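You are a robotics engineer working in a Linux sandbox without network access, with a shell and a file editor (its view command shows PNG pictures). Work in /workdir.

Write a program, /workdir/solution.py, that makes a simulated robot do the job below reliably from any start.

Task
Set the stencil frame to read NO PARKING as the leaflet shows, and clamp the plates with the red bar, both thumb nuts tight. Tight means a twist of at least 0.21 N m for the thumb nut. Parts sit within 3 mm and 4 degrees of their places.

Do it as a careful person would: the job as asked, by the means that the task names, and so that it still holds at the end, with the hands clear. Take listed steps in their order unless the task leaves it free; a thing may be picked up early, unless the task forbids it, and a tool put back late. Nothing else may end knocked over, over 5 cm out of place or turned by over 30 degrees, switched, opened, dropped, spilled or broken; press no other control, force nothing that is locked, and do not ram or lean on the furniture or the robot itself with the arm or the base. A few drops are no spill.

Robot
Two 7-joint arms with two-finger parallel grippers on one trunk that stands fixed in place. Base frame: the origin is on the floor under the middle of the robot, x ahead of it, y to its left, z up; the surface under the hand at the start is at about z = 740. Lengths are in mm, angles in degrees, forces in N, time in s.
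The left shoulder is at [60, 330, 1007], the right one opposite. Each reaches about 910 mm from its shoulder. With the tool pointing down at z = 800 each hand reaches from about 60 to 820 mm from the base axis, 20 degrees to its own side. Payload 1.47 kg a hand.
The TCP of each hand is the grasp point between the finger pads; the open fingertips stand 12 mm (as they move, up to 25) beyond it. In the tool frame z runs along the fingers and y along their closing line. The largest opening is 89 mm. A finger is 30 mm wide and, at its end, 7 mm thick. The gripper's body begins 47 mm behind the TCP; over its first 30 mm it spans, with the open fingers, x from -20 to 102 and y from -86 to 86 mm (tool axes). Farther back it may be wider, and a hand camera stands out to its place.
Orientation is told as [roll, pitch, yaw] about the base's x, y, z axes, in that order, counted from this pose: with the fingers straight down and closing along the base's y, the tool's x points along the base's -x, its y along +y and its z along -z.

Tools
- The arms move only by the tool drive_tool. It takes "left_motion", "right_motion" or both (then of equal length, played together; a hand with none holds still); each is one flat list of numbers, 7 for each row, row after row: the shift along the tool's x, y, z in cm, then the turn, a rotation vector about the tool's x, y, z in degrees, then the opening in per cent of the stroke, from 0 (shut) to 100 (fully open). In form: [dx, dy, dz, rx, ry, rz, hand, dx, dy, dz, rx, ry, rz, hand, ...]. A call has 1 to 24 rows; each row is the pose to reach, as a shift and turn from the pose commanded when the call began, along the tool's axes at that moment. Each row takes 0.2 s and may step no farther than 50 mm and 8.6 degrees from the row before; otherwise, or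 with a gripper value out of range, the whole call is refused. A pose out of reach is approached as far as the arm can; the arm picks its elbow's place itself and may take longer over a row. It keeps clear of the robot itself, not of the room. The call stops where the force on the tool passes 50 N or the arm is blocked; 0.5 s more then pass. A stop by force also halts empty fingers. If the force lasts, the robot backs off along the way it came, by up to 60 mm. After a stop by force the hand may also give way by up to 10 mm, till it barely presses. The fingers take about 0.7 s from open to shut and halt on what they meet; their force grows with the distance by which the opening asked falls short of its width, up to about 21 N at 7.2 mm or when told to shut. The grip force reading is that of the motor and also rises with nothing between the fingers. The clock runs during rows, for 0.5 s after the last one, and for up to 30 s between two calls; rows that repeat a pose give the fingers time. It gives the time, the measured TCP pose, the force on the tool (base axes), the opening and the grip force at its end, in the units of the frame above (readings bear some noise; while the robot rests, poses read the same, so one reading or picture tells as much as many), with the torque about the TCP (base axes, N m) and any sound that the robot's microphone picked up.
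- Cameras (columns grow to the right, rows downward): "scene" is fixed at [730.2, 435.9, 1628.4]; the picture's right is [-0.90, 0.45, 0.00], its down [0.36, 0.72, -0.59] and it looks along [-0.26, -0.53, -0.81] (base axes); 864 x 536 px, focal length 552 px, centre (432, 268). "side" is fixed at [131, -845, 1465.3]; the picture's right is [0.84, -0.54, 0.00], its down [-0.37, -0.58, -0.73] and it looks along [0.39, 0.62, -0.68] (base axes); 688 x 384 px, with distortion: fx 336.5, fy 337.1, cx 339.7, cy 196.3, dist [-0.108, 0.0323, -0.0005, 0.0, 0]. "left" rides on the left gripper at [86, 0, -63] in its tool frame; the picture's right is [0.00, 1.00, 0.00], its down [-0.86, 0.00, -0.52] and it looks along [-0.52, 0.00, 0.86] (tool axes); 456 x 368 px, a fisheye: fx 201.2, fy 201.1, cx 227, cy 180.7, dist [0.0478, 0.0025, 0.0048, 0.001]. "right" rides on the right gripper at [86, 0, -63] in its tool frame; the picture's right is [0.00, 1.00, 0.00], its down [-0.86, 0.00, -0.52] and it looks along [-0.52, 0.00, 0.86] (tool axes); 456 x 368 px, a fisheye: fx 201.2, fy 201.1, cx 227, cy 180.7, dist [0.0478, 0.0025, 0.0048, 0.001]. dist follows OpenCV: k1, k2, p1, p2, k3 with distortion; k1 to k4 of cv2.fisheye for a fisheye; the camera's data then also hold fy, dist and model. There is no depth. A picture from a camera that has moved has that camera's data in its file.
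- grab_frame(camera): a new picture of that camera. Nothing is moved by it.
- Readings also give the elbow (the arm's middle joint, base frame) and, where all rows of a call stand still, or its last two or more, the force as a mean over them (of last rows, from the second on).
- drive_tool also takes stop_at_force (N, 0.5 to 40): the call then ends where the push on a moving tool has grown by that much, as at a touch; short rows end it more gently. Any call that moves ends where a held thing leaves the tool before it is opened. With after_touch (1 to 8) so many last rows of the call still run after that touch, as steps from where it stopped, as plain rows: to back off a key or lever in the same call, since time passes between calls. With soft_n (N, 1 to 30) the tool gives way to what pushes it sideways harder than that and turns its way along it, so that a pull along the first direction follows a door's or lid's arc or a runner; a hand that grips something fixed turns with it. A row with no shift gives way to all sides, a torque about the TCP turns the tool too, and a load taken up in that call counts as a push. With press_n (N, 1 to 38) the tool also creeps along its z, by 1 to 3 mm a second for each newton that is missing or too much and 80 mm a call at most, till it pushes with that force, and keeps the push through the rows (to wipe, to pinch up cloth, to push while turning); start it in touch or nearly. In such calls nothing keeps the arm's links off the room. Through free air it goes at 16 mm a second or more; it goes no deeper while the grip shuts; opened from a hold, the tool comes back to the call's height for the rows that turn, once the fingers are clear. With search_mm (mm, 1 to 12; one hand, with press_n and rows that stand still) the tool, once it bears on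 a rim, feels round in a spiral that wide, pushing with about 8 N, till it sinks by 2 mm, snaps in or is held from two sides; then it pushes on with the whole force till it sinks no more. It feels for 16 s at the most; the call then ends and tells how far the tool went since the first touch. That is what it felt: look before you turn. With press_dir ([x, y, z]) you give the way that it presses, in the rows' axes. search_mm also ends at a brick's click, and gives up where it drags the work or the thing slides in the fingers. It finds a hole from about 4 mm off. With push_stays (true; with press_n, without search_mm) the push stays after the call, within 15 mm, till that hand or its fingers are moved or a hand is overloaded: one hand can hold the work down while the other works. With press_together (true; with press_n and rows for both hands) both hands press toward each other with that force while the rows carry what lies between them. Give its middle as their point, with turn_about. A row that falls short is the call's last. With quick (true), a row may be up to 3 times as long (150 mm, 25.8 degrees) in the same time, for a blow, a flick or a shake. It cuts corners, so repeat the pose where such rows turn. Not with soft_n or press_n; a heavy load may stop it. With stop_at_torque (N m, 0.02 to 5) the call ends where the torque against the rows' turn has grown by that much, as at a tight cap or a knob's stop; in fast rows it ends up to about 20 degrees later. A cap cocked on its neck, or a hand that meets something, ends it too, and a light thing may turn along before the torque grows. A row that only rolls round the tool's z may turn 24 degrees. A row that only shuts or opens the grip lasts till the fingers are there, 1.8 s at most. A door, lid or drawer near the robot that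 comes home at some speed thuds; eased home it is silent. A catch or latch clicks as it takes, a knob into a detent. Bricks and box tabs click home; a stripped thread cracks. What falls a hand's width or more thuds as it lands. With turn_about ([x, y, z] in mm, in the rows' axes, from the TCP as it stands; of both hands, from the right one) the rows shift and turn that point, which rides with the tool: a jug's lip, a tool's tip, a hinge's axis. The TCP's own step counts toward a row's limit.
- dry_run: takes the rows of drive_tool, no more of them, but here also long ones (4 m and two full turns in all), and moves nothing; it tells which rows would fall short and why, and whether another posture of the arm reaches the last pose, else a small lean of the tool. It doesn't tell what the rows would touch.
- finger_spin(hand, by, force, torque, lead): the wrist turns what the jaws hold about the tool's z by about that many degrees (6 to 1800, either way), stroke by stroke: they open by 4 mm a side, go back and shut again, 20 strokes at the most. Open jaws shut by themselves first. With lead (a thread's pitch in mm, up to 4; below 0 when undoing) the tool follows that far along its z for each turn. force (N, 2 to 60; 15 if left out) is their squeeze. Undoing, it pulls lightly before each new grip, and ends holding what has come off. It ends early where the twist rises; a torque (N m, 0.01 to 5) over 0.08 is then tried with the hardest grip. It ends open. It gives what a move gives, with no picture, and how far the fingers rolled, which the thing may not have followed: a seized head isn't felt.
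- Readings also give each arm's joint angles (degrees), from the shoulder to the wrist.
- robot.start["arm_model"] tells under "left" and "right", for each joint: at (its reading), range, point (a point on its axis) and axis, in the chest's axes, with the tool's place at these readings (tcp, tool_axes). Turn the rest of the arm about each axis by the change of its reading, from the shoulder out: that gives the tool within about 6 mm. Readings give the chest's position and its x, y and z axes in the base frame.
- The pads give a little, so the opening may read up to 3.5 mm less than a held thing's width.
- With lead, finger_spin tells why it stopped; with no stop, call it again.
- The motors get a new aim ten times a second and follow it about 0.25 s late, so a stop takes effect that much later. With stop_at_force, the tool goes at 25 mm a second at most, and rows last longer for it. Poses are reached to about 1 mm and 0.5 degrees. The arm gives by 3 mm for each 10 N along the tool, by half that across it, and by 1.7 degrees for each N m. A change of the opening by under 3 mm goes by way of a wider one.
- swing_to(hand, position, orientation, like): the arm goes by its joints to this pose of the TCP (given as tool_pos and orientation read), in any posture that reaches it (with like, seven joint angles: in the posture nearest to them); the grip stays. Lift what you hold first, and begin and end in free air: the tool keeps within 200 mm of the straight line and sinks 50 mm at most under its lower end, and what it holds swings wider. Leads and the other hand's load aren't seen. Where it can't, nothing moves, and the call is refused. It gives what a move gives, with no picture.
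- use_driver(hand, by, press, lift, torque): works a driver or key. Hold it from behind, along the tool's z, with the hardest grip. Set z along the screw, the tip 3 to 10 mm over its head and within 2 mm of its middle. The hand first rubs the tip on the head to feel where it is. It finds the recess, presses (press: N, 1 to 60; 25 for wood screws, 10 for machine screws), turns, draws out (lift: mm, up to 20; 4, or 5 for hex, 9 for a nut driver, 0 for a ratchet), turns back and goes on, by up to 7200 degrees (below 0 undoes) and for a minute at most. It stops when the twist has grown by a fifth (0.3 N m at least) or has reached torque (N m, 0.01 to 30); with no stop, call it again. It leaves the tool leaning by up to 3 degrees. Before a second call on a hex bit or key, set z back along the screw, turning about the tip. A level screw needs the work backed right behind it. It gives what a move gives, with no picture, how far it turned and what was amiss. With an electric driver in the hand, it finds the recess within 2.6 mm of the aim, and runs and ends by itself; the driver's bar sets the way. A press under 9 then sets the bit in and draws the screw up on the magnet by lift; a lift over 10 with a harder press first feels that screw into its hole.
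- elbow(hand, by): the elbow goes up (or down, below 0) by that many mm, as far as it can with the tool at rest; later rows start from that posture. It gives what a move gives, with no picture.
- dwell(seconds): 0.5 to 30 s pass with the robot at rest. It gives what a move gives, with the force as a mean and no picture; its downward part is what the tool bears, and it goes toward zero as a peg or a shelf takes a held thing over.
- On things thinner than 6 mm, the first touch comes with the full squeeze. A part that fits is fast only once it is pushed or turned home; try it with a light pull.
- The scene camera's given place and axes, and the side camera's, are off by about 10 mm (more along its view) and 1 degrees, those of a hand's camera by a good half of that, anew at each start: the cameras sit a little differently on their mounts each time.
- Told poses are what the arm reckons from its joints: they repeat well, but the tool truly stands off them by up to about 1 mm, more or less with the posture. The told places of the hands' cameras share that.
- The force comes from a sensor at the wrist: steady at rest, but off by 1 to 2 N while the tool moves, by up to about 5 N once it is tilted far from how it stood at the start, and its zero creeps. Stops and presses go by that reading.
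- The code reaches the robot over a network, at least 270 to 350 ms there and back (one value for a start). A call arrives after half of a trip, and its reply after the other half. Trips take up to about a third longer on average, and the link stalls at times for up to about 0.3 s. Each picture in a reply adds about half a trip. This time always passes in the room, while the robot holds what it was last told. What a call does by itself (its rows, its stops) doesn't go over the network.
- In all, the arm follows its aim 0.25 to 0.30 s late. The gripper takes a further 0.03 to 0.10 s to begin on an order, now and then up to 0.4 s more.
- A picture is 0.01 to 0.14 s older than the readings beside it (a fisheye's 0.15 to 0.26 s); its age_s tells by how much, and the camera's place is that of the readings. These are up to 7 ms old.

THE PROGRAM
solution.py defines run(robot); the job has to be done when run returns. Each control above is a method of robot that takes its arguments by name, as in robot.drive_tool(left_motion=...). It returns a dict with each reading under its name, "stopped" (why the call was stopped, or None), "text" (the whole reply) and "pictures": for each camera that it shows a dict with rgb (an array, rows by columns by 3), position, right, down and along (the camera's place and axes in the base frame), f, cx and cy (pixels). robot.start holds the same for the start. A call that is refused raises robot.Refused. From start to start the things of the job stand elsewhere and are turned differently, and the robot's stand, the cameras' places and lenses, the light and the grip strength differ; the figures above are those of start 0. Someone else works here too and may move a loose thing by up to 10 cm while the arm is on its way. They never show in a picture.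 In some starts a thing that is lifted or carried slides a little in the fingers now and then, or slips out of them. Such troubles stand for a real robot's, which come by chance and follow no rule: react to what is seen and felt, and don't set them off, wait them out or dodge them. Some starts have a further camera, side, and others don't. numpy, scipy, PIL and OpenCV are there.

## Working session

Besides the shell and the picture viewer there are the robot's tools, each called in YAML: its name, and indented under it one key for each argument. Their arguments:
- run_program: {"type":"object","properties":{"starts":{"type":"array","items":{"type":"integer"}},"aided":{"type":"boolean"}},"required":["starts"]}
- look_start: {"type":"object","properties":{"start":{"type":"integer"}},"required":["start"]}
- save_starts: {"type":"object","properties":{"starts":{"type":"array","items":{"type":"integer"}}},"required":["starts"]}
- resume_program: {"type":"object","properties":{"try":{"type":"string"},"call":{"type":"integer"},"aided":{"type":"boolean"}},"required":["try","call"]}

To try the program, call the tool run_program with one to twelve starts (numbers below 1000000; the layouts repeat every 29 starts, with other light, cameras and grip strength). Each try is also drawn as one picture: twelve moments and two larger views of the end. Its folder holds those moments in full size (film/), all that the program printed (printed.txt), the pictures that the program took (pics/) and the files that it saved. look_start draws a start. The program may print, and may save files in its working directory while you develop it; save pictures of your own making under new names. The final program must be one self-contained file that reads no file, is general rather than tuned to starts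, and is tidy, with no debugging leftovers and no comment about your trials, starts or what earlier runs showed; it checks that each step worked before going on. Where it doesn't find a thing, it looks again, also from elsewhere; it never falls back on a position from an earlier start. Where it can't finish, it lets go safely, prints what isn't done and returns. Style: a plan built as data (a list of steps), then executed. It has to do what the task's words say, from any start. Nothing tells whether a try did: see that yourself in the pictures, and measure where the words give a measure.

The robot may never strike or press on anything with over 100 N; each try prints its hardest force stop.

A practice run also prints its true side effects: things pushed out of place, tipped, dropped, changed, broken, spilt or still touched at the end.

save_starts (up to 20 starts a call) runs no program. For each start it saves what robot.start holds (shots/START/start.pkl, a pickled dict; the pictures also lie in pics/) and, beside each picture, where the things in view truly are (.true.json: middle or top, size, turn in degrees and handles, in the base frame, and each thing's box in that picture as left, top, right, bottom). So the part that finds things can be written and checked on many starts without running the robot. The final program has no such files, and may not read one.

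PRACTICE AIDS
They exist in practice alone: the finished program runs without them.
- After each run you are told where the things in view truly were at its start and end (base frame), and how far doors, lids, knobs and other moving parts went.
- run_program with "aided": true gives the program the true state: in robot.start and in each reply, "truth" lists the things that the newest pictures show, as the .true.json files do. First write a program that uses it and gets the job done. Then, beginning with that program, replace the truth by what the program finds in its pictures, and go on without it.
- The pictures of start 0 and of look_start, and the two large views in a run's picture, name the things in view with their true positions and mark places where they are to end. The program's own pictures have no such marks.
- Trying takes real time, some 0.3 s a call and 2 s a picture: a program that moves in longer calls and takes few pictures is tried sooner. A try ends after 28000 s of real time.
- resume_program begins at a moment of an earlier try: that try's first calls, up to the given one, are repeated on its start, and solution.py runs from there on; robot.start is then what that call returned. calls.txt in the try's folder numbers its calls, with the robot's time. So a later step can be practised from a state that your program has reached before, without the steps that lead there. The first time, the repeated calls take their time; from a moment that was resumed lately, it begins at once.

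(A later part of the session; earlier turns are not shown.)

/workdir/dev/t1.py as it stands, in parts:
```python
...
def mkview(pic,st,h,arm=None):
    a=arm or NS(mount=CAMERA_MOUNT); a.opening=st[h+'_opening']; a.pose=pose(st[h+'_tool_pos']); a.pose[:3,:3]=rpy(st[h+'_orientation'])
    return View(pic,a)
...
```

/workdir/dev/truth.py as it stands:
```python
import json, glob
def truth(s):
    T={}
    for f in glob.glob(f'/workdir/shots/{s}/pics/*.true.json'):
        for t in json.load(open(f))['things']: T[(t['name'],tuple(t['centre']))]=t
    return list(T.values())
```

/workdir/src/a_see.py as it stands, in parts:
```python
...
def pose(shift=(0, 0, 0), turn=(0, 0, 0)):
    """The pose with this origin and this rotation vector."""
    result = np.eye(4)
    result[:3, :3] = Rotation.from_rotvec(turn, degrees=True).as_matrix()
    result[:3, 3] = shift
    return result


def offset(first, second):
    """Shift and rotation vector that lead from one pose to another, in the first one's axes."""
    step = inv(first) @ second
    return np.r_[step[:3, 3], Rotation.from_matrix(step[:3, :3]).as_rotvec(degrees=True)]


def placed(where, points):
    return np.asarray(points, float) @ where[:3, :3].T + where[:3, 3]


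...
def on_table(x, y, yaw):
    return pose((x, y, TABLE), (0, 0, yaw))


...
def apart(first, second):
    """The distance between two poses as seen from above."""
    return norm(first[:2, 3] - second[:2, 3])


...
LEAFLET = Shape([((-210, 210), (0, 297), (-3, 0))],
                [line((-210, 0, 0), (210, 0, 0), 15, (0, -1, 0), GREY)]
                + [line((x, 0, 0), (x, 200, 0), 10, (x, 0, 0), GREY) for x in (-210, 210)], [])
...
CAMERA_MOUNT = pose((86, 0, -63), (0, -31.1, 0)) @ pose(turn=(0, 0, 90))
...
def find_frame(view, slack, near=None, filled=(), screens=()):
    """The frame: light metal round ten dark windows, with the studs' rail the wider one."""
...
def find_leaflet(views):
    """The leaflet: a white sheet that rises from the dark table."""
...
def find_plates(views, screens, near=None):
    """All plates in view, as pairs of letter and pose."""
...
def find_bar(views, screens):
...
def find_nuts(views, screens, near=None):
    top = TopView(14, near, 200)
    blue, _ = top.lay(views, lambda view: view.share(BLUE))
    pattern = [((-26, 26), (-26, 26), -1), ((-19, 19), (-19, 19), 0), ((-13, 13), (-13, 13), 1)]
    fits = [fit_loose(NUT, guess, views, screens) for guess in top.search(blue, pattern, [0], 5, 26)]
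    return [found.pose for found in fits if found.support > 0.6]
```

```bash
cd /workdir && cat > dev/t2.py <<'EOF'
from t1 import *
L=pickle.load(open('runs/005_start0/log.pkl','rb'))
offs=[]
for e in L:
    p=e['pic']; v=mkview(p,e['st'],e['cam']); c=np.eye(4); c[:3,:3]=np.c_[p['right'],p['down'],p['along']]; c[:3,3]=p['position']
    offs.append(offset(v.arm.pose,c@inv(CAMERA_MOUNT)))
with np.printoptions(precision=3): print(np.mean(offs,0),np.std(offs,0))
for s in range(29):
    d=pickle.load(open(f'shots/{s}/start.pkl','rb')); T=truth(s); F=[t for t in T if 'frame' in t['name']][0]
    P=lambda t: on_table(*t['centre'][:2],t['yaw'])
    views=[]; fl=[]
    for h in ('left','right'):
        v=mkview(d['pictures'][h],d,h); f=find_frame(v,(20,20,10,1.5,1.5,5),near=P(F))
        g=find_frame(v,(20,20,10,1.5,1.5,5),near=P(F)@pose(turn=(0,0,180)))
        fl+=[f.support,g.support]
        if apart(f.pose,P(F))<40:
            v.arm.mount=inv(v.tool)@P(F)@inv(f.pose)@v.camera; views.append(v)
    t0=time.time()
    lf=find_leaflet(views); scr=[(lf.pose,LEAFLET.boxes)]
    e=Rotation.from_matrix(lf.pose[:3,:3]).as_euler('xyz',degrees=True)
    tl=[placed(inv(P(t)),lf.pose[:3,3]) for t in T if t['name']=='leaflet']
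    pl=find_plates(views,scr); nu=find_nuts(views,scr); ba=find_bar(views,scr)
    out=''
    for t in T:
        if 'plate' in t['name']:
            ch=' ' if 'blank' in t['name'] else t['name'].split()[1].upper()
            m=[(l,p) for l,p in pl if apart(p,P(t))<25]
            if len(m)!=1 or m[0][0]!=ch or abs(offset(P(t),m[0][1])[5])>6: out+=f' [{ch}:{[(l,offset(P(t),p)) for l,p in m]}]'
    print(s,' '.join(f'{a:.2f}' for a in fl),f'leaf {lf.support:.2f}',lf.pose[:3,3]-P(F)[:3,3],e,*tl,len(pl),len(nu),len(ba),out,f'{time.time()-t0:.1f}s')
EOF
python3 dev/t2.py
```

```text
[ 0.235  0.077  0.247 -0.008 -0.024 -0.037] [0.321 0.253 0.264 0.045 0.048 0.032]
0 0.88 0.59 0.82 0.51 leaf 0.75 [296.2 -35.5   1. ] [ 59.5  -0.1 -80.2] [ -0.6 -98.2   1. ] 9 2 1  [N:[]] [O:[(' ', array([-0.1, -0.6, -0.1, -0. , -0. , -0.2]))]] [P:[(' ', array([-0. , -0.1, -0.1,  0. ,  0. ,  0.1]))]] [A:[(' ', array([-1.2, -1.1,  0.2, -0. , -0. ,  0.4]))]] [R:[(' ', array([-0.8, -0.4, -0.3,  0. , -0. , -0.3]))]] [K:[(' ', array([ 0.4, -0.3, -0.7,  0. , -0. , -0.1]))]] [I:[(' ', array([ 0.3, -1.1, -0.2,  0. , -0. ,  0.1]))]] [N:[(' ', array([-1.5,  1.1, -0.3,  0. , -0. , -0.1]))]] [G:[(' ', array([-0.3, -0.1, -0.3,  0. ,  0. ,  0.4]))]] 2.9s
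1 0.80 0.51 0.73 0.41 leaf 1.00 [260.6 -69.6  -0.6] [ 61.2  -1.3 -89.2] 11 2 1  [N:[(' ', array([   2.6,   -1.9,   -0.5,    0. ,    0. , -180. ]))]] [O:[(' ', array([ 1.5, -2.1, -0.8, -0. , -0. , -0.8]))]] [P:[(' ', array([ 0.3,  3.2, -0.1, -0. ,  0.1, -1.2]))]] [A:[(' ', array([ 2.2, -3.5, -0.9, -0. ,  0. , -0.8])), (' ', array([ 2.4, -3.6, -1.1, -2.3, -2.7, -1.6]))]] [R:[(' ', array([-6.5,  0.8,  2.2,  0.9, -4.2,  0.7]))]] [K:[(' ', array([ 2. , -0.6, -0.1, -0. ,  0. , -0.7]))]] [I:[(' ', array([-1.5, -1.8, -0. ,  0. ,  0. ,  0.1]))]] [N:[(' ', array([ 4.2,  3.4, -0.4,  0. ,  0. , -0.7]))]] [G:[(' ', array([-0.4, -2.9, -0. , -0. , -0. , -1.3]))]] 2.9s
2 0.66 0.51 0.72 0.49 leaf 0.86 [250.7 -60.3  -0. ] [ 60.2  -1.4 -93.1] 12 0 1  [N:[(' ', array([ 1. ,  0.9,  0.2, -0. ,  0. , -0.4]))]] [O:[(' ', array([ 0.3, -4.6,  2.9, -1.1, -3.1, -0.5]))]] [P:[(' ', array([ 0.9, -0.2,  5. ,  2.7, -3. ,  0.3]))]] [A:[(' ', array([ 1.8,  3.3, -0.1, -0. , -0. , -0.4])), (' ', array([  1.3,  15.3,  -3.5, -12.3,   1.6,   1.8]))]] [R:[(' ', array([ 2.2,  0.1, -0.2, -0. ,  0. , -0. ])), (' ', array([-1.8, 12.6, -5.7, -8.5,  6.6,  3.6]))]] [K:[(' ', array([1.4, 2.1, 0.3, 0. , 0. , 2.2]))]] [I:[(' ', array([-1. ,  3.4, -0. ,  0. ,  0. ,  1.4]))]] [N:[(' ', array([-2.3, -5.6,  0. , -0. , -0. ,  3. ]))]] [G:[(' ', array([-2.3, -0. , -0. ,  0. , -0. , -1.2]))]] 3.1s
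3 0.82 0.54 0.80 0.40 leaf 0.74 [274.2 -83.9  -1.2] [ 60.1  -0.3 -88.7] [  1.3 -92.8  -1.2] 10 2 1  [N:[(' ', array([-4.1, -0.3, -0.8, -0. ,  0. , -1.4]))]] [O:[(' ', array([ 0.6, -1.2, -0.4,  0. ,  0. , -0.1]))]] [P:[(' ', array([ 2. , -6.4,  0. ,  0. ,  0. ,  0.9]))]] [A:[(' ', array([-0.3,  1. , -0.9, -0. ,  0. ,  0.3]))]] [R:[(' ', array([ 3. ,  0.8, -0.8, -0.1,  0. ,  0.2]))]] [K:[(' ', array([-2.9,  0.7,  0.4,  0. , -0. ,  0.5]))]] [I:[(' ', array([ 0.1,  2.4, -0.2, -0. ,  0. ,  0.7]))]] [N:[(' ', array([ 2.4,  3.9, -5.1, -2.2, -3.6, -1.2]))]] [G:[(' ', array([ 0.7,  0.2, -0.3,  0. , -0. ,  0.6]))]] 3.0s
4 0.72 0.49 0.74 0.44 leaf 0.73 [275.5 -27.5  -5.7] [ 61.4  -1.1 -95.6] 12 2 1  [N:[(' ', array([-3.1, -0.3, -3.6,  0.7,  3.5, -1.5]))]] [O:[(' ', array([ -0. ,   3.5,  -5.5,  -5. ,  -0.1, 179.7]))]] [P:[(' ', array([ 1. , -2.9, -2.5, -2.3,  1. ,  1.2]))]] [A:[(' ', array([ 4. ,  7.2, -9.6, -0.6, -4.9,  0.1]))]] [R:[(' ', array([-0.8, -1.3, -4.7, -2.1, -0.8,  0.2])), (' ', array([-1. ,  1.6, -4.3, -0.9, -0.4,  0.6]))]] [K:[(' ', array([-0.9, -1.4, -1. ,  0. ,  0. , -0.1]))]] [N:[(' ', array([ 6. ,  1.8, -3.9,  1.2, -4. ,  3.1]))]] [G:[(' ', array([-0.4, -0. , -3.6, -3.3, -1.9,  0.5]))]] 3.2s
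5 0.64 0.47 0.61 0.37 leaf 0.98 [275.   85.2  -1.8] [ 61.8   0.6 -99.7] 9 1 1  [N:[(' ', array([-0.1,  0.5, -0.9,  0. , -0. ,  1.2]))]] [O:[(' ', array([ 3.6,  2.3, -6. , -0.5, -4.4,  0. ]))]] [P:[(' ', array([ 6.3,  3.6, -8.4,  5.8, -6.1,  2.8]))]] [A:[(' ', array([ 7.5,  3.4, -9.2, -1.5, -3.8, -1. ]))]] [R:[]] [K:[(' ', array([ 0.7, -1. , -0.5, -0. ,  0. , -0. ]))]] [I:[(' ', array([  5.7,  10.4, -10.1,  -1.3,  -2.5,   0.8]))]] [N:[]] [G:[(' ', array([ 0.1,  0.1, -1.1, -0. ,  0. , -0.1]))]] 3.3s
6 0.76 0.48 0.73 0.45 leaf 0.86 [247.1 -17.1   0.2] [ 61.3   0.3 -84.5] 11 1 1  [N:[(' ', array([ 2.6, -1.9, -1.2, -3.2,  4.6,  1. ]))]] [O:[(' ', array([ 0.2, -3.6, -0.2, -0. ,  0. ,  0.2])), (' ', array([  0.3,  22.8,  -1.8,   3.2,  20.1, 177.6]))]] [P:[(' ', array([-0.4,  2.5, -0.3,  0. ,  0. , -0.9]))]] [A:[(' ', array([-0.9, -3.6, -0.3, -0. , -0. , -0.5]))]] [R:[(' ', array([ 1.2, -4.1, -9.5, -2.9, -1.5, -1.7]))]] [K:[(' ', array([ 1.6, -2.4, -0.6, -0. ,  0. , -0.1]))]] [I:[(' ', array([-1.3, -2.7,  0.1, -0. ,  0. ,  0.9]))]] [N:[(' ', array([-0.1,  6.5, -0.4,  0. ,  0. , -0.2]))]] [G:[(' ', array([-1.2,  2.5, -1. ,  0. ,  0. , -0.3]))]] 3.2s
7 0.69 0.45 0.81 0.50 leaf 1.00 [ 271.4 -114.2    3.5] [ 61.5   1.3 -91.1] [  1.6 -97.6   3.5] 8 1 1  [N:[(' ', array([ 0.2, -1.1,  0.4, -0. ,  0. ,  0.6]))]] [O:[(' ', array([-2. , -1.5, -8.4,  3.3,  2.5, -0.9]))]] [P:[(' ', array([-1.5,  0.2, -1.1, -0.2,  5.4, -0.9]))]] [A:[(' ', array([-10.9,  -0.6, -17.6,   7.6, -16.6, 172.8]))]] [R:[]] [K:[(' ', array([-0.8,  0.4,  0.2,  0. , -0. ,  0.5]))]] [I:[(' ', array([ 0.3,  0.3, -0.1,  0. , -0. ,  0.4]))]] [N:[]] [G:[(' ', array([ 0.2, -0.1, -0.5, -0. ,  0. ,  0.2]))]] 3.0s
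8 0.79 0.53 0.69 0.41 leaf 0.86 [286.8  29.4  -5.7] [ 61.2   0.2 -79.8] 11 1 1  [N:[(' ', array([   1.6,    2.5,   -4.9,   -1.2,    2.3, -179.3]))]] [O:[(' ', array([ 0.1,  1.9, -3.1,  3.4,  1.6, -0.5]))]] [P:[(' ', array([ 0.6,  1.2, -0.8, -0. , -0. ,  0.1]))]] [A:[(' ', array([ 2.3, -2.1, -5.7, -1. , -0.7, -0.7])), (' ', array([ 2.3, -2. , -5.7, -1. , -0.7, -0.7]))]] [R:[(' ', array([ 1.7, -2.9, -8.9,  2. , -0.9,  1.1]))]] [K:[(' ', array([ 0.7, -0.9, -1.6, -0. , -0. , -0.3]))]] [I:[(' ', array([-1.7, -1.4, -0.1,  0. ,  0. ,  0.3]))]] [N:[(' ', array([ 2.6, -1.5, -0.7,  0. ,  0. ,  0.1]))]] [G:[(' ', array([-0.3,  0.7, -3.5,  3.2,  1.1,  0.2]))]] 3.3s
9 0.82 0.57 0.76 0.53 leaf 1.00 [259.2  43.5   3.2] [ 60.7  -1.8 -85.1] [  -1.9 -101.3    3.2] 11 2 1  [N:[(' ', array([ 1.3, -0.2, -1.2,  0. ,  0. , -0.7]))]] [O:[(' ', array([-0.6, -2.1, -0.2, -0. ,  0. ,  0.5]))]] [P:[(' ', array([ 2.1,  1.3,  0.2,  0. , -0. , -0.5]))]] [A:[]] [R:[(' ', array([ 1.2,  0.8, -0.9,  0. ,  0. , -0.1]))]] [K:[(' ', array([ 1.2, -0.8, -0.9, -0. , -0. , -0.9]))]] [I:[(' ', array([-1.4,  2. ,  0. , -0. , -0. , -0.9]))]] [N:[(' ', array([ 2.3,  6.2,  0.1,  0. ,  0. , -0.3]))]] 3.0s
10 0.80 0.36 0.48 0.16 leaf 0.87 [241.1 -25.    9.3] [ 61.9   3.5 -92.5] 8 1 1  [N:[(' ', array([ 0.2, -1.1,  0. , -0. , -0. , -0.1]))]] [O:[(' ', array([ 1.3,  5.2,  0. ,  0. ,  0. , -1.5]))]] [ :[]] [P:[(' ', array([ 0.9,  0.4, -0.1,  0.1,  0. ,  0.4]))]] [A:[]] [R:[(' ', array([-0.3, -0.2,  0.3, -0. , -0. , -0. ]))]] [K:[]] [I:[]] [N:[(' ', array([-8.8, -7.4,  2.9, -5.4, -3.6, -4.5]))]] [G:[(' ', array([ 0.7, -1.3, -2.1, -2.2, -2.8, -1.5]))]] 2.2s
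11 0.72 0.46 0.72 0.43 leaf 1.00 [269.2 -63.8  -1.9] [  61.7   -0.7 -103. ] [  0.1 -99.3  -1.9] 12 1 1  [N:[(' ', array([ 0.2, -1.2, -4.6, -2.9,  3.3,  0.9]))]] [O:[(' ', array([-2.5, -0.7,  0.3,  0. , -0. ,  1.5]))]] [P:[(' ', array([   1.2,    3.1,   -5.2,    4.6,    8.2, -176.8]))]] [A:[(' ', array([  -0.2,    1.1,    0.4,   -0. ,    0. , -178.8]))]] [R:[(' ', array([-1.7, -1.1, -5.2, -1. , -2.1,  0.6])), (' ', array([-1.7, -0.9, -5.3, -0.9, -2.1,  0.6]))]] [K:[(' ', array([ 0.5, -2.8, -2.2, -2. ,  2.6,  0.9]))]] [I:[(' ', array([-3.1, -1.2, -0.5,  0. , -0. ,  2. ]))]] [N:[(' ', array([-0.5, -0.4,  0.4,  0. ,  0. ,  0.3]))]] [G:[(' ', array([ 0.9, -2. , -0.4, -0. , -0. ,  0.5]))]] 3.4s
12 0.14 0.54 0.84 0.54 leaf 1.00 [297.1   4.5   3.2] [ 60.2  -0.6 -80.3] [  0.4 -98.5   3.2] 7 1 1  [N:[(' ', array([ 1. ,  0.4, -0.4, -1. ,  3.1,  0.4]))]] [O:[]] [P:[]] [A:[(' ', array([ 0.2, -1.2, -0.2, -0. ,  0. , -0.9]))]] [R:[(' ', array([-2.2, -1.5,  0. , -0. , -0. , -2.1]))]] [K:[(' ', array([ 1.1, -0.6, -0.1, -0. ,  0. , -0.5]))]] [I:[(' ', array([ 0.2,  0.4, -0. ,  0. ,  0. , -1.5]))]] [N:[]] [G:[(' ', array([-1.2, -0.8, -0.1,  0. , -0. , -0.5]))]] 2.3s
13 0.83 0.59 0.75 0.48 leaf 0.80 [283.5 -17.9   0.7] [ 59.7  -0.1 -93.8] [ -1.3 -96.8   0.7] 8 2 1  [N:[]] [O:[(' ', array([-1.5,  0.5,  0.4, -0. , -0. ,  0.5]))]] [P:[]] [A:[(' ', array([-2.8,  0.7,  0.6, -0. ,  0. ,  0.6]))]] [R:[(' ', array([ 1.2,  0.4, -3.6,  0.4, -2. ,  0.1]))]] [K:[(' ', array([-0.3, -0.7, -0.9, -0. , -0. ,  0.1]))]] [I:[(' ', array([ 2.2,  1.3,  0. , -0. ,  0. ,  0.5]))]] [N:[(' ', array([ 2.9,  1.2, -0.4, -0.2,  3.4, -0. ]))]] [G:[(' ', array([ 0.6,  1. , -0.3, -0. ,  0. ,  0.2]))]] 3.1s
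14 0.71 0.50 0.76 0.46 leaf 1.00 [291.9  49.8   1.2] [ 61.6  -0.8 -82.6] 8 2 1  [N:[(' ', array([-1.4, -9.3, -0.4, -0. , -0. ,  1.4]))]] [O:[]] [ :[(' ', array([-2.7, -6.1, -4.3,  0.4,  1.3,  0.2])), (' ', array([-2.7, -6.1, -4.3,  0.3,  1.3,  0.2]))]] [P:[(' ', array([-0.9, -1.9, -1.9, -1.2,  3.8,  0.1]))]] [A:[]] [R:[]] [K:[(' ', array([-2.4,  0.2, -4.2, -1.1,  2.8,  0.3]))]] [I:[(' ', array([ 1.6,  0.4,  0. , -0. ,  0. ,  0.1]))]] [N:[(' ', array([2.7, 2.5, 0. , 0. , 0. , 0.2]))]] [G:[(' ', array([ -0.2,   6.7, -10.5,  -0.2,  -2.8,   0.4]))]] 3.0s
15 0.77 0.51 0.75 0.47 leaf 0.96 [279.   80.8  -6.2] [  61.6   -1.4 -105.3] 10 1 1  [N:[]] [O:[(' ', array([ 1.3,  0.8, -4.4, -1.1, -3.4, -0.3]))]] [P:[(' ', array([ 4.2,  1.7,  0.2, -0. ,  0. , -1.7]))]] [A:[(' ', array([ 2.6, -1. , -4.4,  1.2, -1.6,  0.9]))]] [R:[(' ', array([-1.6, -0.9, -0.3,  0. , -0. , -0.4]))]] [K:[(' ', array([ 0.5, -1. , -0.5, -0. ,  0. , -0.3]))]] [I:[(' ', array([ 0.5,  0.3, -0. ,  0. ,  0. ,  1.5]))]] [N:[(' ', array([-16.9,   5.4,  -0. ,   0. ,   0. ,   2.3]))]] [G:[(' ', array([-0.8,  0.8, -1. ,  0. , -0. , -0.7]))]] 3.0s
16 0.73 0.39 0.74 0.43 leaf 1.00 [282.4 -23.2   0.3] [ 61.7  -1.  -89.1] 10 2 1  [N:[(' ', array([ 4.7,  3.4,  0. ,  0. ,  0. , -3.1]))]] [O:[(' ', array([ 0.5, -1.5, -3.9,  0.5, -4.4, -1.1]))]] [P:[(' ', array([-4.8,  2.9, -2. , -0.8,  7.3, -0.7]))]] [A:[(' ', array([-4.1,  4.2,  0. ,  0. ,  0. , -1.6]))]] [R:[(' ', array([-0.5, -2.8, -2.3,  1.9, -6.1,  0. ]))]] [K:[(' ', array([-0.9,  4. ,  0. ,  0. ,  0. ,  1. ]))]] [I:[(' ', array([ 1.6,  2.6, -0.9,  0. ,  0. , -0.3]))]] [N:[(' ', array([-0. , -5.9,  0.4, -2.6, -5.1, -3.2]))]] [G:[(' ', array([ 0.4, -3.2, -0.5, -0. , -0. , -1.2]))]] 2.9s
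17 0.81 0.53 0.78 0.47 leaf 0.87 [294.2  79.   12.1] [ 62.2  -1.5 -85.8] 12 1 1  [N:[(' ', array([ 1.9, -0.1, -0.3, -0. , -0. ,  0.2]))]] [O:[(' ', array([ 1.4, -1. ,  0.2, -0. , -0. , -0.7])), (' ', array([ 1.4, -2.4,  1.3, -0.9, -1.8, -0.8]))]] [P:[(' ', array([-1.6, -0.6, -0.3, -0.1,  0. , -0.5]))]] [A:[(' ', array([-1.2,  1.3, -0.2,  0. ,  0. , -0.2]))]] [R:[(' ', array([ 2.5,  2.9,  0.1,  0. ,  0. , -0.5]))]] [K:[(' ', array([ 1.4, -0.6,  0.3,  0. , -0. ,  0.2]))]] [I:[(' ', array([ 3. , -0. ,  0.1, -0. ,  0. , -0.9]))]] [N:[(' ', array([ 4.3,  7.8,  3.3,  1.6,  4.1, -1. ]))]] [G:[(' ', array([-1.5,  0.2,  0.1, -0. ,  0. , -0. ]))]] 2.9s
18 0.86 0.60 0.73 0.47 leaf 0.95 [258.6 -69.   27.4] [ 61.3   1.3 -84.2] 9 2 1  [N:[(' ', array([ 3.7,  0.4, -6.8,  0.6, -5.3, -0.2]))]] [O:[(' ', array([ 2.8, -0.6,  0.7,  0. ,  0. ,  0.4]))]] [P:[(' ', array([-1. , -1.7, -0.3, -0. ,  0. ,  0.1]))]] [A:[(' ', array([-0.9, -2.7,  0.8, -0. , -0. ,  0.3]))]] [R:[]] [K:[(' ', array([-1.2, -2. , -1.1,  0. , -0. ,  0.5]))]] [I:[(' ', array([ 1.4,  0.7, -0.3,  0. , -0. ,  0.1]))]] [N:[(' ', array([ 1.4,  4.1, -0.1,  0. ,  0. ,  0.1]))]] [G:[(' ', array([-3.6,  1. , -0.4, -0. ,  0. ,  2.5]))]] 3.0s
19 0.76 0.47 0.62 0.36 leaf 0.00 [ 313. -365.    2.] [ 62.   0. -90.] 8 2 1  [N:[(' ', array([-0.7, -3.1,  0. , -0. ,  0. ,  0.3]))]] [O:[(' ', array([-1.5, -1.3, -0.1, -0. , -0. ,  0.5]))]] [P:[(' ', array([-1.1,  2.2,  0.5, -0. , -0. ,  0.8]))]] [A:[]] [R:[(' ', array([-2.1, -1.7,  0.2,  0. ,  0. , -0.1]))]] [K:[]] [I:[(' ', array([-15.6, -19.1,  -0. ,   0. ,   0. ,   0.2]))]] [N:[(' ', array([ 15.9, -15.1, -14.9,  -0.5,  -3.9,   0.4]))]] [G:[]] 2.5s
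20 0.95 0.58 0.70 0.41 leaf 0.71 [290.9  74.5   8.1] [ 61.7  -0.8 -87.6] [  2.6 -93.4   8.1] 7 2 1  [N:[]] [O:[(' ', array([ 0.6,  0.3,  5.2,  1.6, -4.1, -0.9]))]] [P:[]] [A:[(' ', array([ 1. , -9.3, -1.5, -3.9, -0.2,  0.7]))]] [R:[]] [K:[(' ', array([ 3.9,  2.8, -1. ,  0. , -0. , -0.5]))]] [I:[(' ', array([-1.9, -0.3, -0.4,  0. ,  0. , -0.1]))]] [N:[(' ', array([  -9.9,   -7.8,   10.9,    1. ,    9.4, -174.4]))]] [G:[(' ', array([-4.2, -2.3,  0.1, -0. ,  0. , -1.5]))]] 3.0s
21 0.85 0.60 0.80 0.50 leaf 1.00 [226.1  79.7   2.7] [ 59.7  -0.  -87.7] [  0.9 -97.    2.7] 8 1 1  [N:[]] [O:[(' ', array([ 0. , -0.5, -0.2, -0. , -0. ,  0.2]))]] [P:[(' ', array([ 1. ,  0.6, -0.1,  0. ,  0. , -0.8]))]] [A:[(' ', array([ 0.3, -1. , -0.1, -0.1, -0. , -0.2]))]] [R:[]] [K:[(' ', array([ 1.4,  0.1, -0.9, -0. ,  0. , -0.3]))]] [I:[(' ', array([ 1.6,  0.2, -0.1,  0. , -0. , -0.4]))]] [N:[(' ', array([-1. , -1.1, -1.2, -1.2, -4.1, -1.3]))]] [G:[(' ', array([ 0.2,  0.3, -0.6,  0.1,  0. , -0. ]))]] 2.8s
22 0.75 0.50 0.72 0.46 leaf 0.95 [286.5   5.5  -1.2] [ 61.7  -0.3 -97.2] 10 1 1  [N:[(' ', array([-0.7,  5.5, -0.5,  0. ,  0. ,  0.4]))]] [O:[(' ', array([ 1.9, -2.9, -0.2, -0.1, -0. , -0.5]))]] [P:[(' ', array([ 0.3, -2.1, -3. ,  1.3, -2.5,  0.5]))]] [A:[(' ', array([-0.8, -2.3, -0. , -0. , -0. ,  0.2]))]] [R:[(' ', array([-5.4, -0.5, -1.1,  0. , -0. ,  0.7]))]] [K:[(' ', array([ 0.6, -3.4,  0. , -0. , -0. ,  0.6]))]] [I:[(' ', array([-2.1, -1.5,  0.2,  0. ,  0. ,  0.9]))]] [N:[(' ', array([ 1. , -2.3,  0.2, -0. , -0. , -0.4]))]] [G:[(' ', array([ 0.8, -2.1, -0.2, -0. , -0. ,  0.5]))]] 3.0s
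23 0.87 0.59 0.88 0.53 leaf 0.80 [297.6 -52.3  10.6] [ 60.4  -1.2 -84. ] [  -0.  -101.2   10.6] 9 2 1  [N:[]] [P:[(' ', array([ -0.4,  -5.2,   0.3,  -0. ,  -0. , 179.8]))]] [A:[(' ', array([ 1. ,  0.4, -3.8, -2.1, -2. , -0.6]))]] [R:[(' ', array([ 5.4, -1. ,  0.2, -0. ,  0. , -0.6]))]] [K:[(' ', array([-0.1, -0.1, -0.1, -0. ,  0. ,  0.3]))]] [G:[(' ', array([-0.1,  1.4, -0.6, -0. , -0. ,  0.5]))]] 3.0s
24 0.82 0.56 0.82 0.67 leaf 0.91 [310.7 -58.2   6.9] [ 60.2  -0.4 -79.7] [ -1.4 -97.8   6.9] 8 1 1  [N:[]] [O:[(' ', array([-0.1,  1.1, -0.1,  0. , -0. ,  0.5]))]] [P:[(' ', array([-0.9, -5.9, -4.8,  5.6,  2.8, -1.3]))]] [A:[(' ', array([ 0.8,  1.6, -0.2,  0. , -0. ,  0.3]))]] [R:[(' ', array([ 1.1, -3.1, -1.6,  6.3, -4. ,  2. ]))]] [K:[(' ', array([-0.2, -0.2,  0.6, -0. ,  0. ,  0.1]))]] [N:[]] [G:[(' ', array([-0.6, -0.5,  0.3, -0. ,  0. ,  0.1]))]] 3.1s
25 0.79 0.46 0.73 0.49 leaf 0.81 [282.5 -50.8  -1.4] [ 60.   -0.5 -86. ] 11 2 1  [N:[(' ', array([ 1.3,  2.2, -0.3,  0. ,  0. , -1.4]))]] [O:[(' ', array([ 2.1, -1.8, -1.5, -0.6, -2.2, -1. ]))]] [P:[(' ', array([-1.9,  2. , -0.3, -0. ,  0. , -0.8]))]] [A:[(' ', array([ 3.7, -5.4,  0.1, -0. , -0. ,  0.2])), (' ', array([  9.4,  11.2,  -7. ,  -8. ,  -1.4, 179.1]))]] [R:[(' ', array([ 3.2, -2. , -5.9, -1.8, -2. , -1. ]))]] [K:[(' ', array([ 1.3, -2.3, -0.5, -0.1, -0. ,  0.1]))]] [I:[(' ', array([-1.9, -3.5,  0.1, -0. , -0. , -0.7]))]] [N:[(' ', array([-4.5, -0.3, -0. ,  0. , -0. , -0.6]))]] [G:[(' ', array([-1.3,  5.3, -0.2,  0. ,  0. , -1.1]))]] 3.0s
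26 0.73 0.49 0.77 0.46 leaf 0.64 [265.8  79.1  -8.7] [ 59.9   1.2 -88.9] 9 2 1  [N:[(' ', array([ 1.9, -3.5, -1.3, -1.7,  3.7,  1.4]))]] [O:[(' ', array([ 0.3, -2.3, -0.7,  0. ,  0. ,  0.3]))]] [P:[(' ', array([-3.8, -0.9,  7.2,  1. ,  1. , -0. ]))]] [A:[(' ', array([-4. , -0.3, -9.7,  7.3,  3.8, -3.1]))]] [R:[(' ', array([ 3.9, -1.9, -0.4,  0. ,  0. , -0.1]))]] [K:[(' ', array([-0.1, -2.8, -0.7,  0. ,  0. , -0.5]))]] [I:[(' ', array([-3.5, -5.9, -9.2, -0.4,  2.2,  0.7]))]] [N:[]] [G:[(' ', array([-0.8, -0.3, -4. , -0.5,  2.1,  0.1]))]] 2.8s
27 0.80 0.55 0.78 0.48 leaf 0.90 [268.    6.8  -0.1] [ 59.7  -0.4 -96.5] 10 2 1  [N:[(' ', array([-0.7,  1.9, -0.1,  0.1, -0. , -0.2]))]] [O:[(' ', array([ 0.4, -1.3, -0.5, -0. , -0. ,  0.1]))]] [P:[(' ', array([ 1.3, -1.3, -0.2,  0. , -0. , -0.1]))]] [A:[(' ', array([-0.8,  0.3, -0.2, -0. ,  0. , -0.1]))]] [R:[(' ', array([-1.9, -0.1, -0.5,  0. , -0. , -1.4]))]] [K:[(' ', array([ 0.3, -0.5, -0.4, -0. , -0. ,  0.4]))]] [I:[(' ', array([-1. ,  0.1,  0.1,  0. ,  0. , -0.4]))]] [N:[(' ', array([-2.7, -2.1, -3.5, -0.5,  2.2,  0.7]))]] [G:[(' ', array([-1. , -0.4, -0.8,  0. , -0. ,  0.3]))]] 3.1s
28 0.73 0.44 0.74 0.45 leaf 1.00 [255.1  72.6   1. ] [ 61.9   0.  -91.6] 11 1 1  [N:[(' ', array([ 0.6, -1.6,  0.2, -0. ,  0. ,  0.3]))]] [O:[(' ', array([ 0.6, -1.1, -5.2,  0.7, -0.9,  1.2]))]] [P:[(' ', array([ 0.9, -1.1,  0.9,  0. ,  0. ,  0. ]))]] [A:[(' ', array([-0.1, -1.1, -4.4,  2. ,  1.8,  0.1]))]] [R:[(' ', array([ 1.8, -3.7,  1.5, -3.5,  3.2,  1.9]))]] [K:[(' ', array([-0.1,  0.6,  5.3,  2. ,  1.3, -0.2]))]] [I:[(' ', array([ 0.4,  2.1, -0.2, -0. ,  0. ,  0.8]))]] [N:[]] [G:[(' ', array([-0.5, -0.7, -2.9, -1.4, -1.3,  0.1]))]] 3.3s
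```

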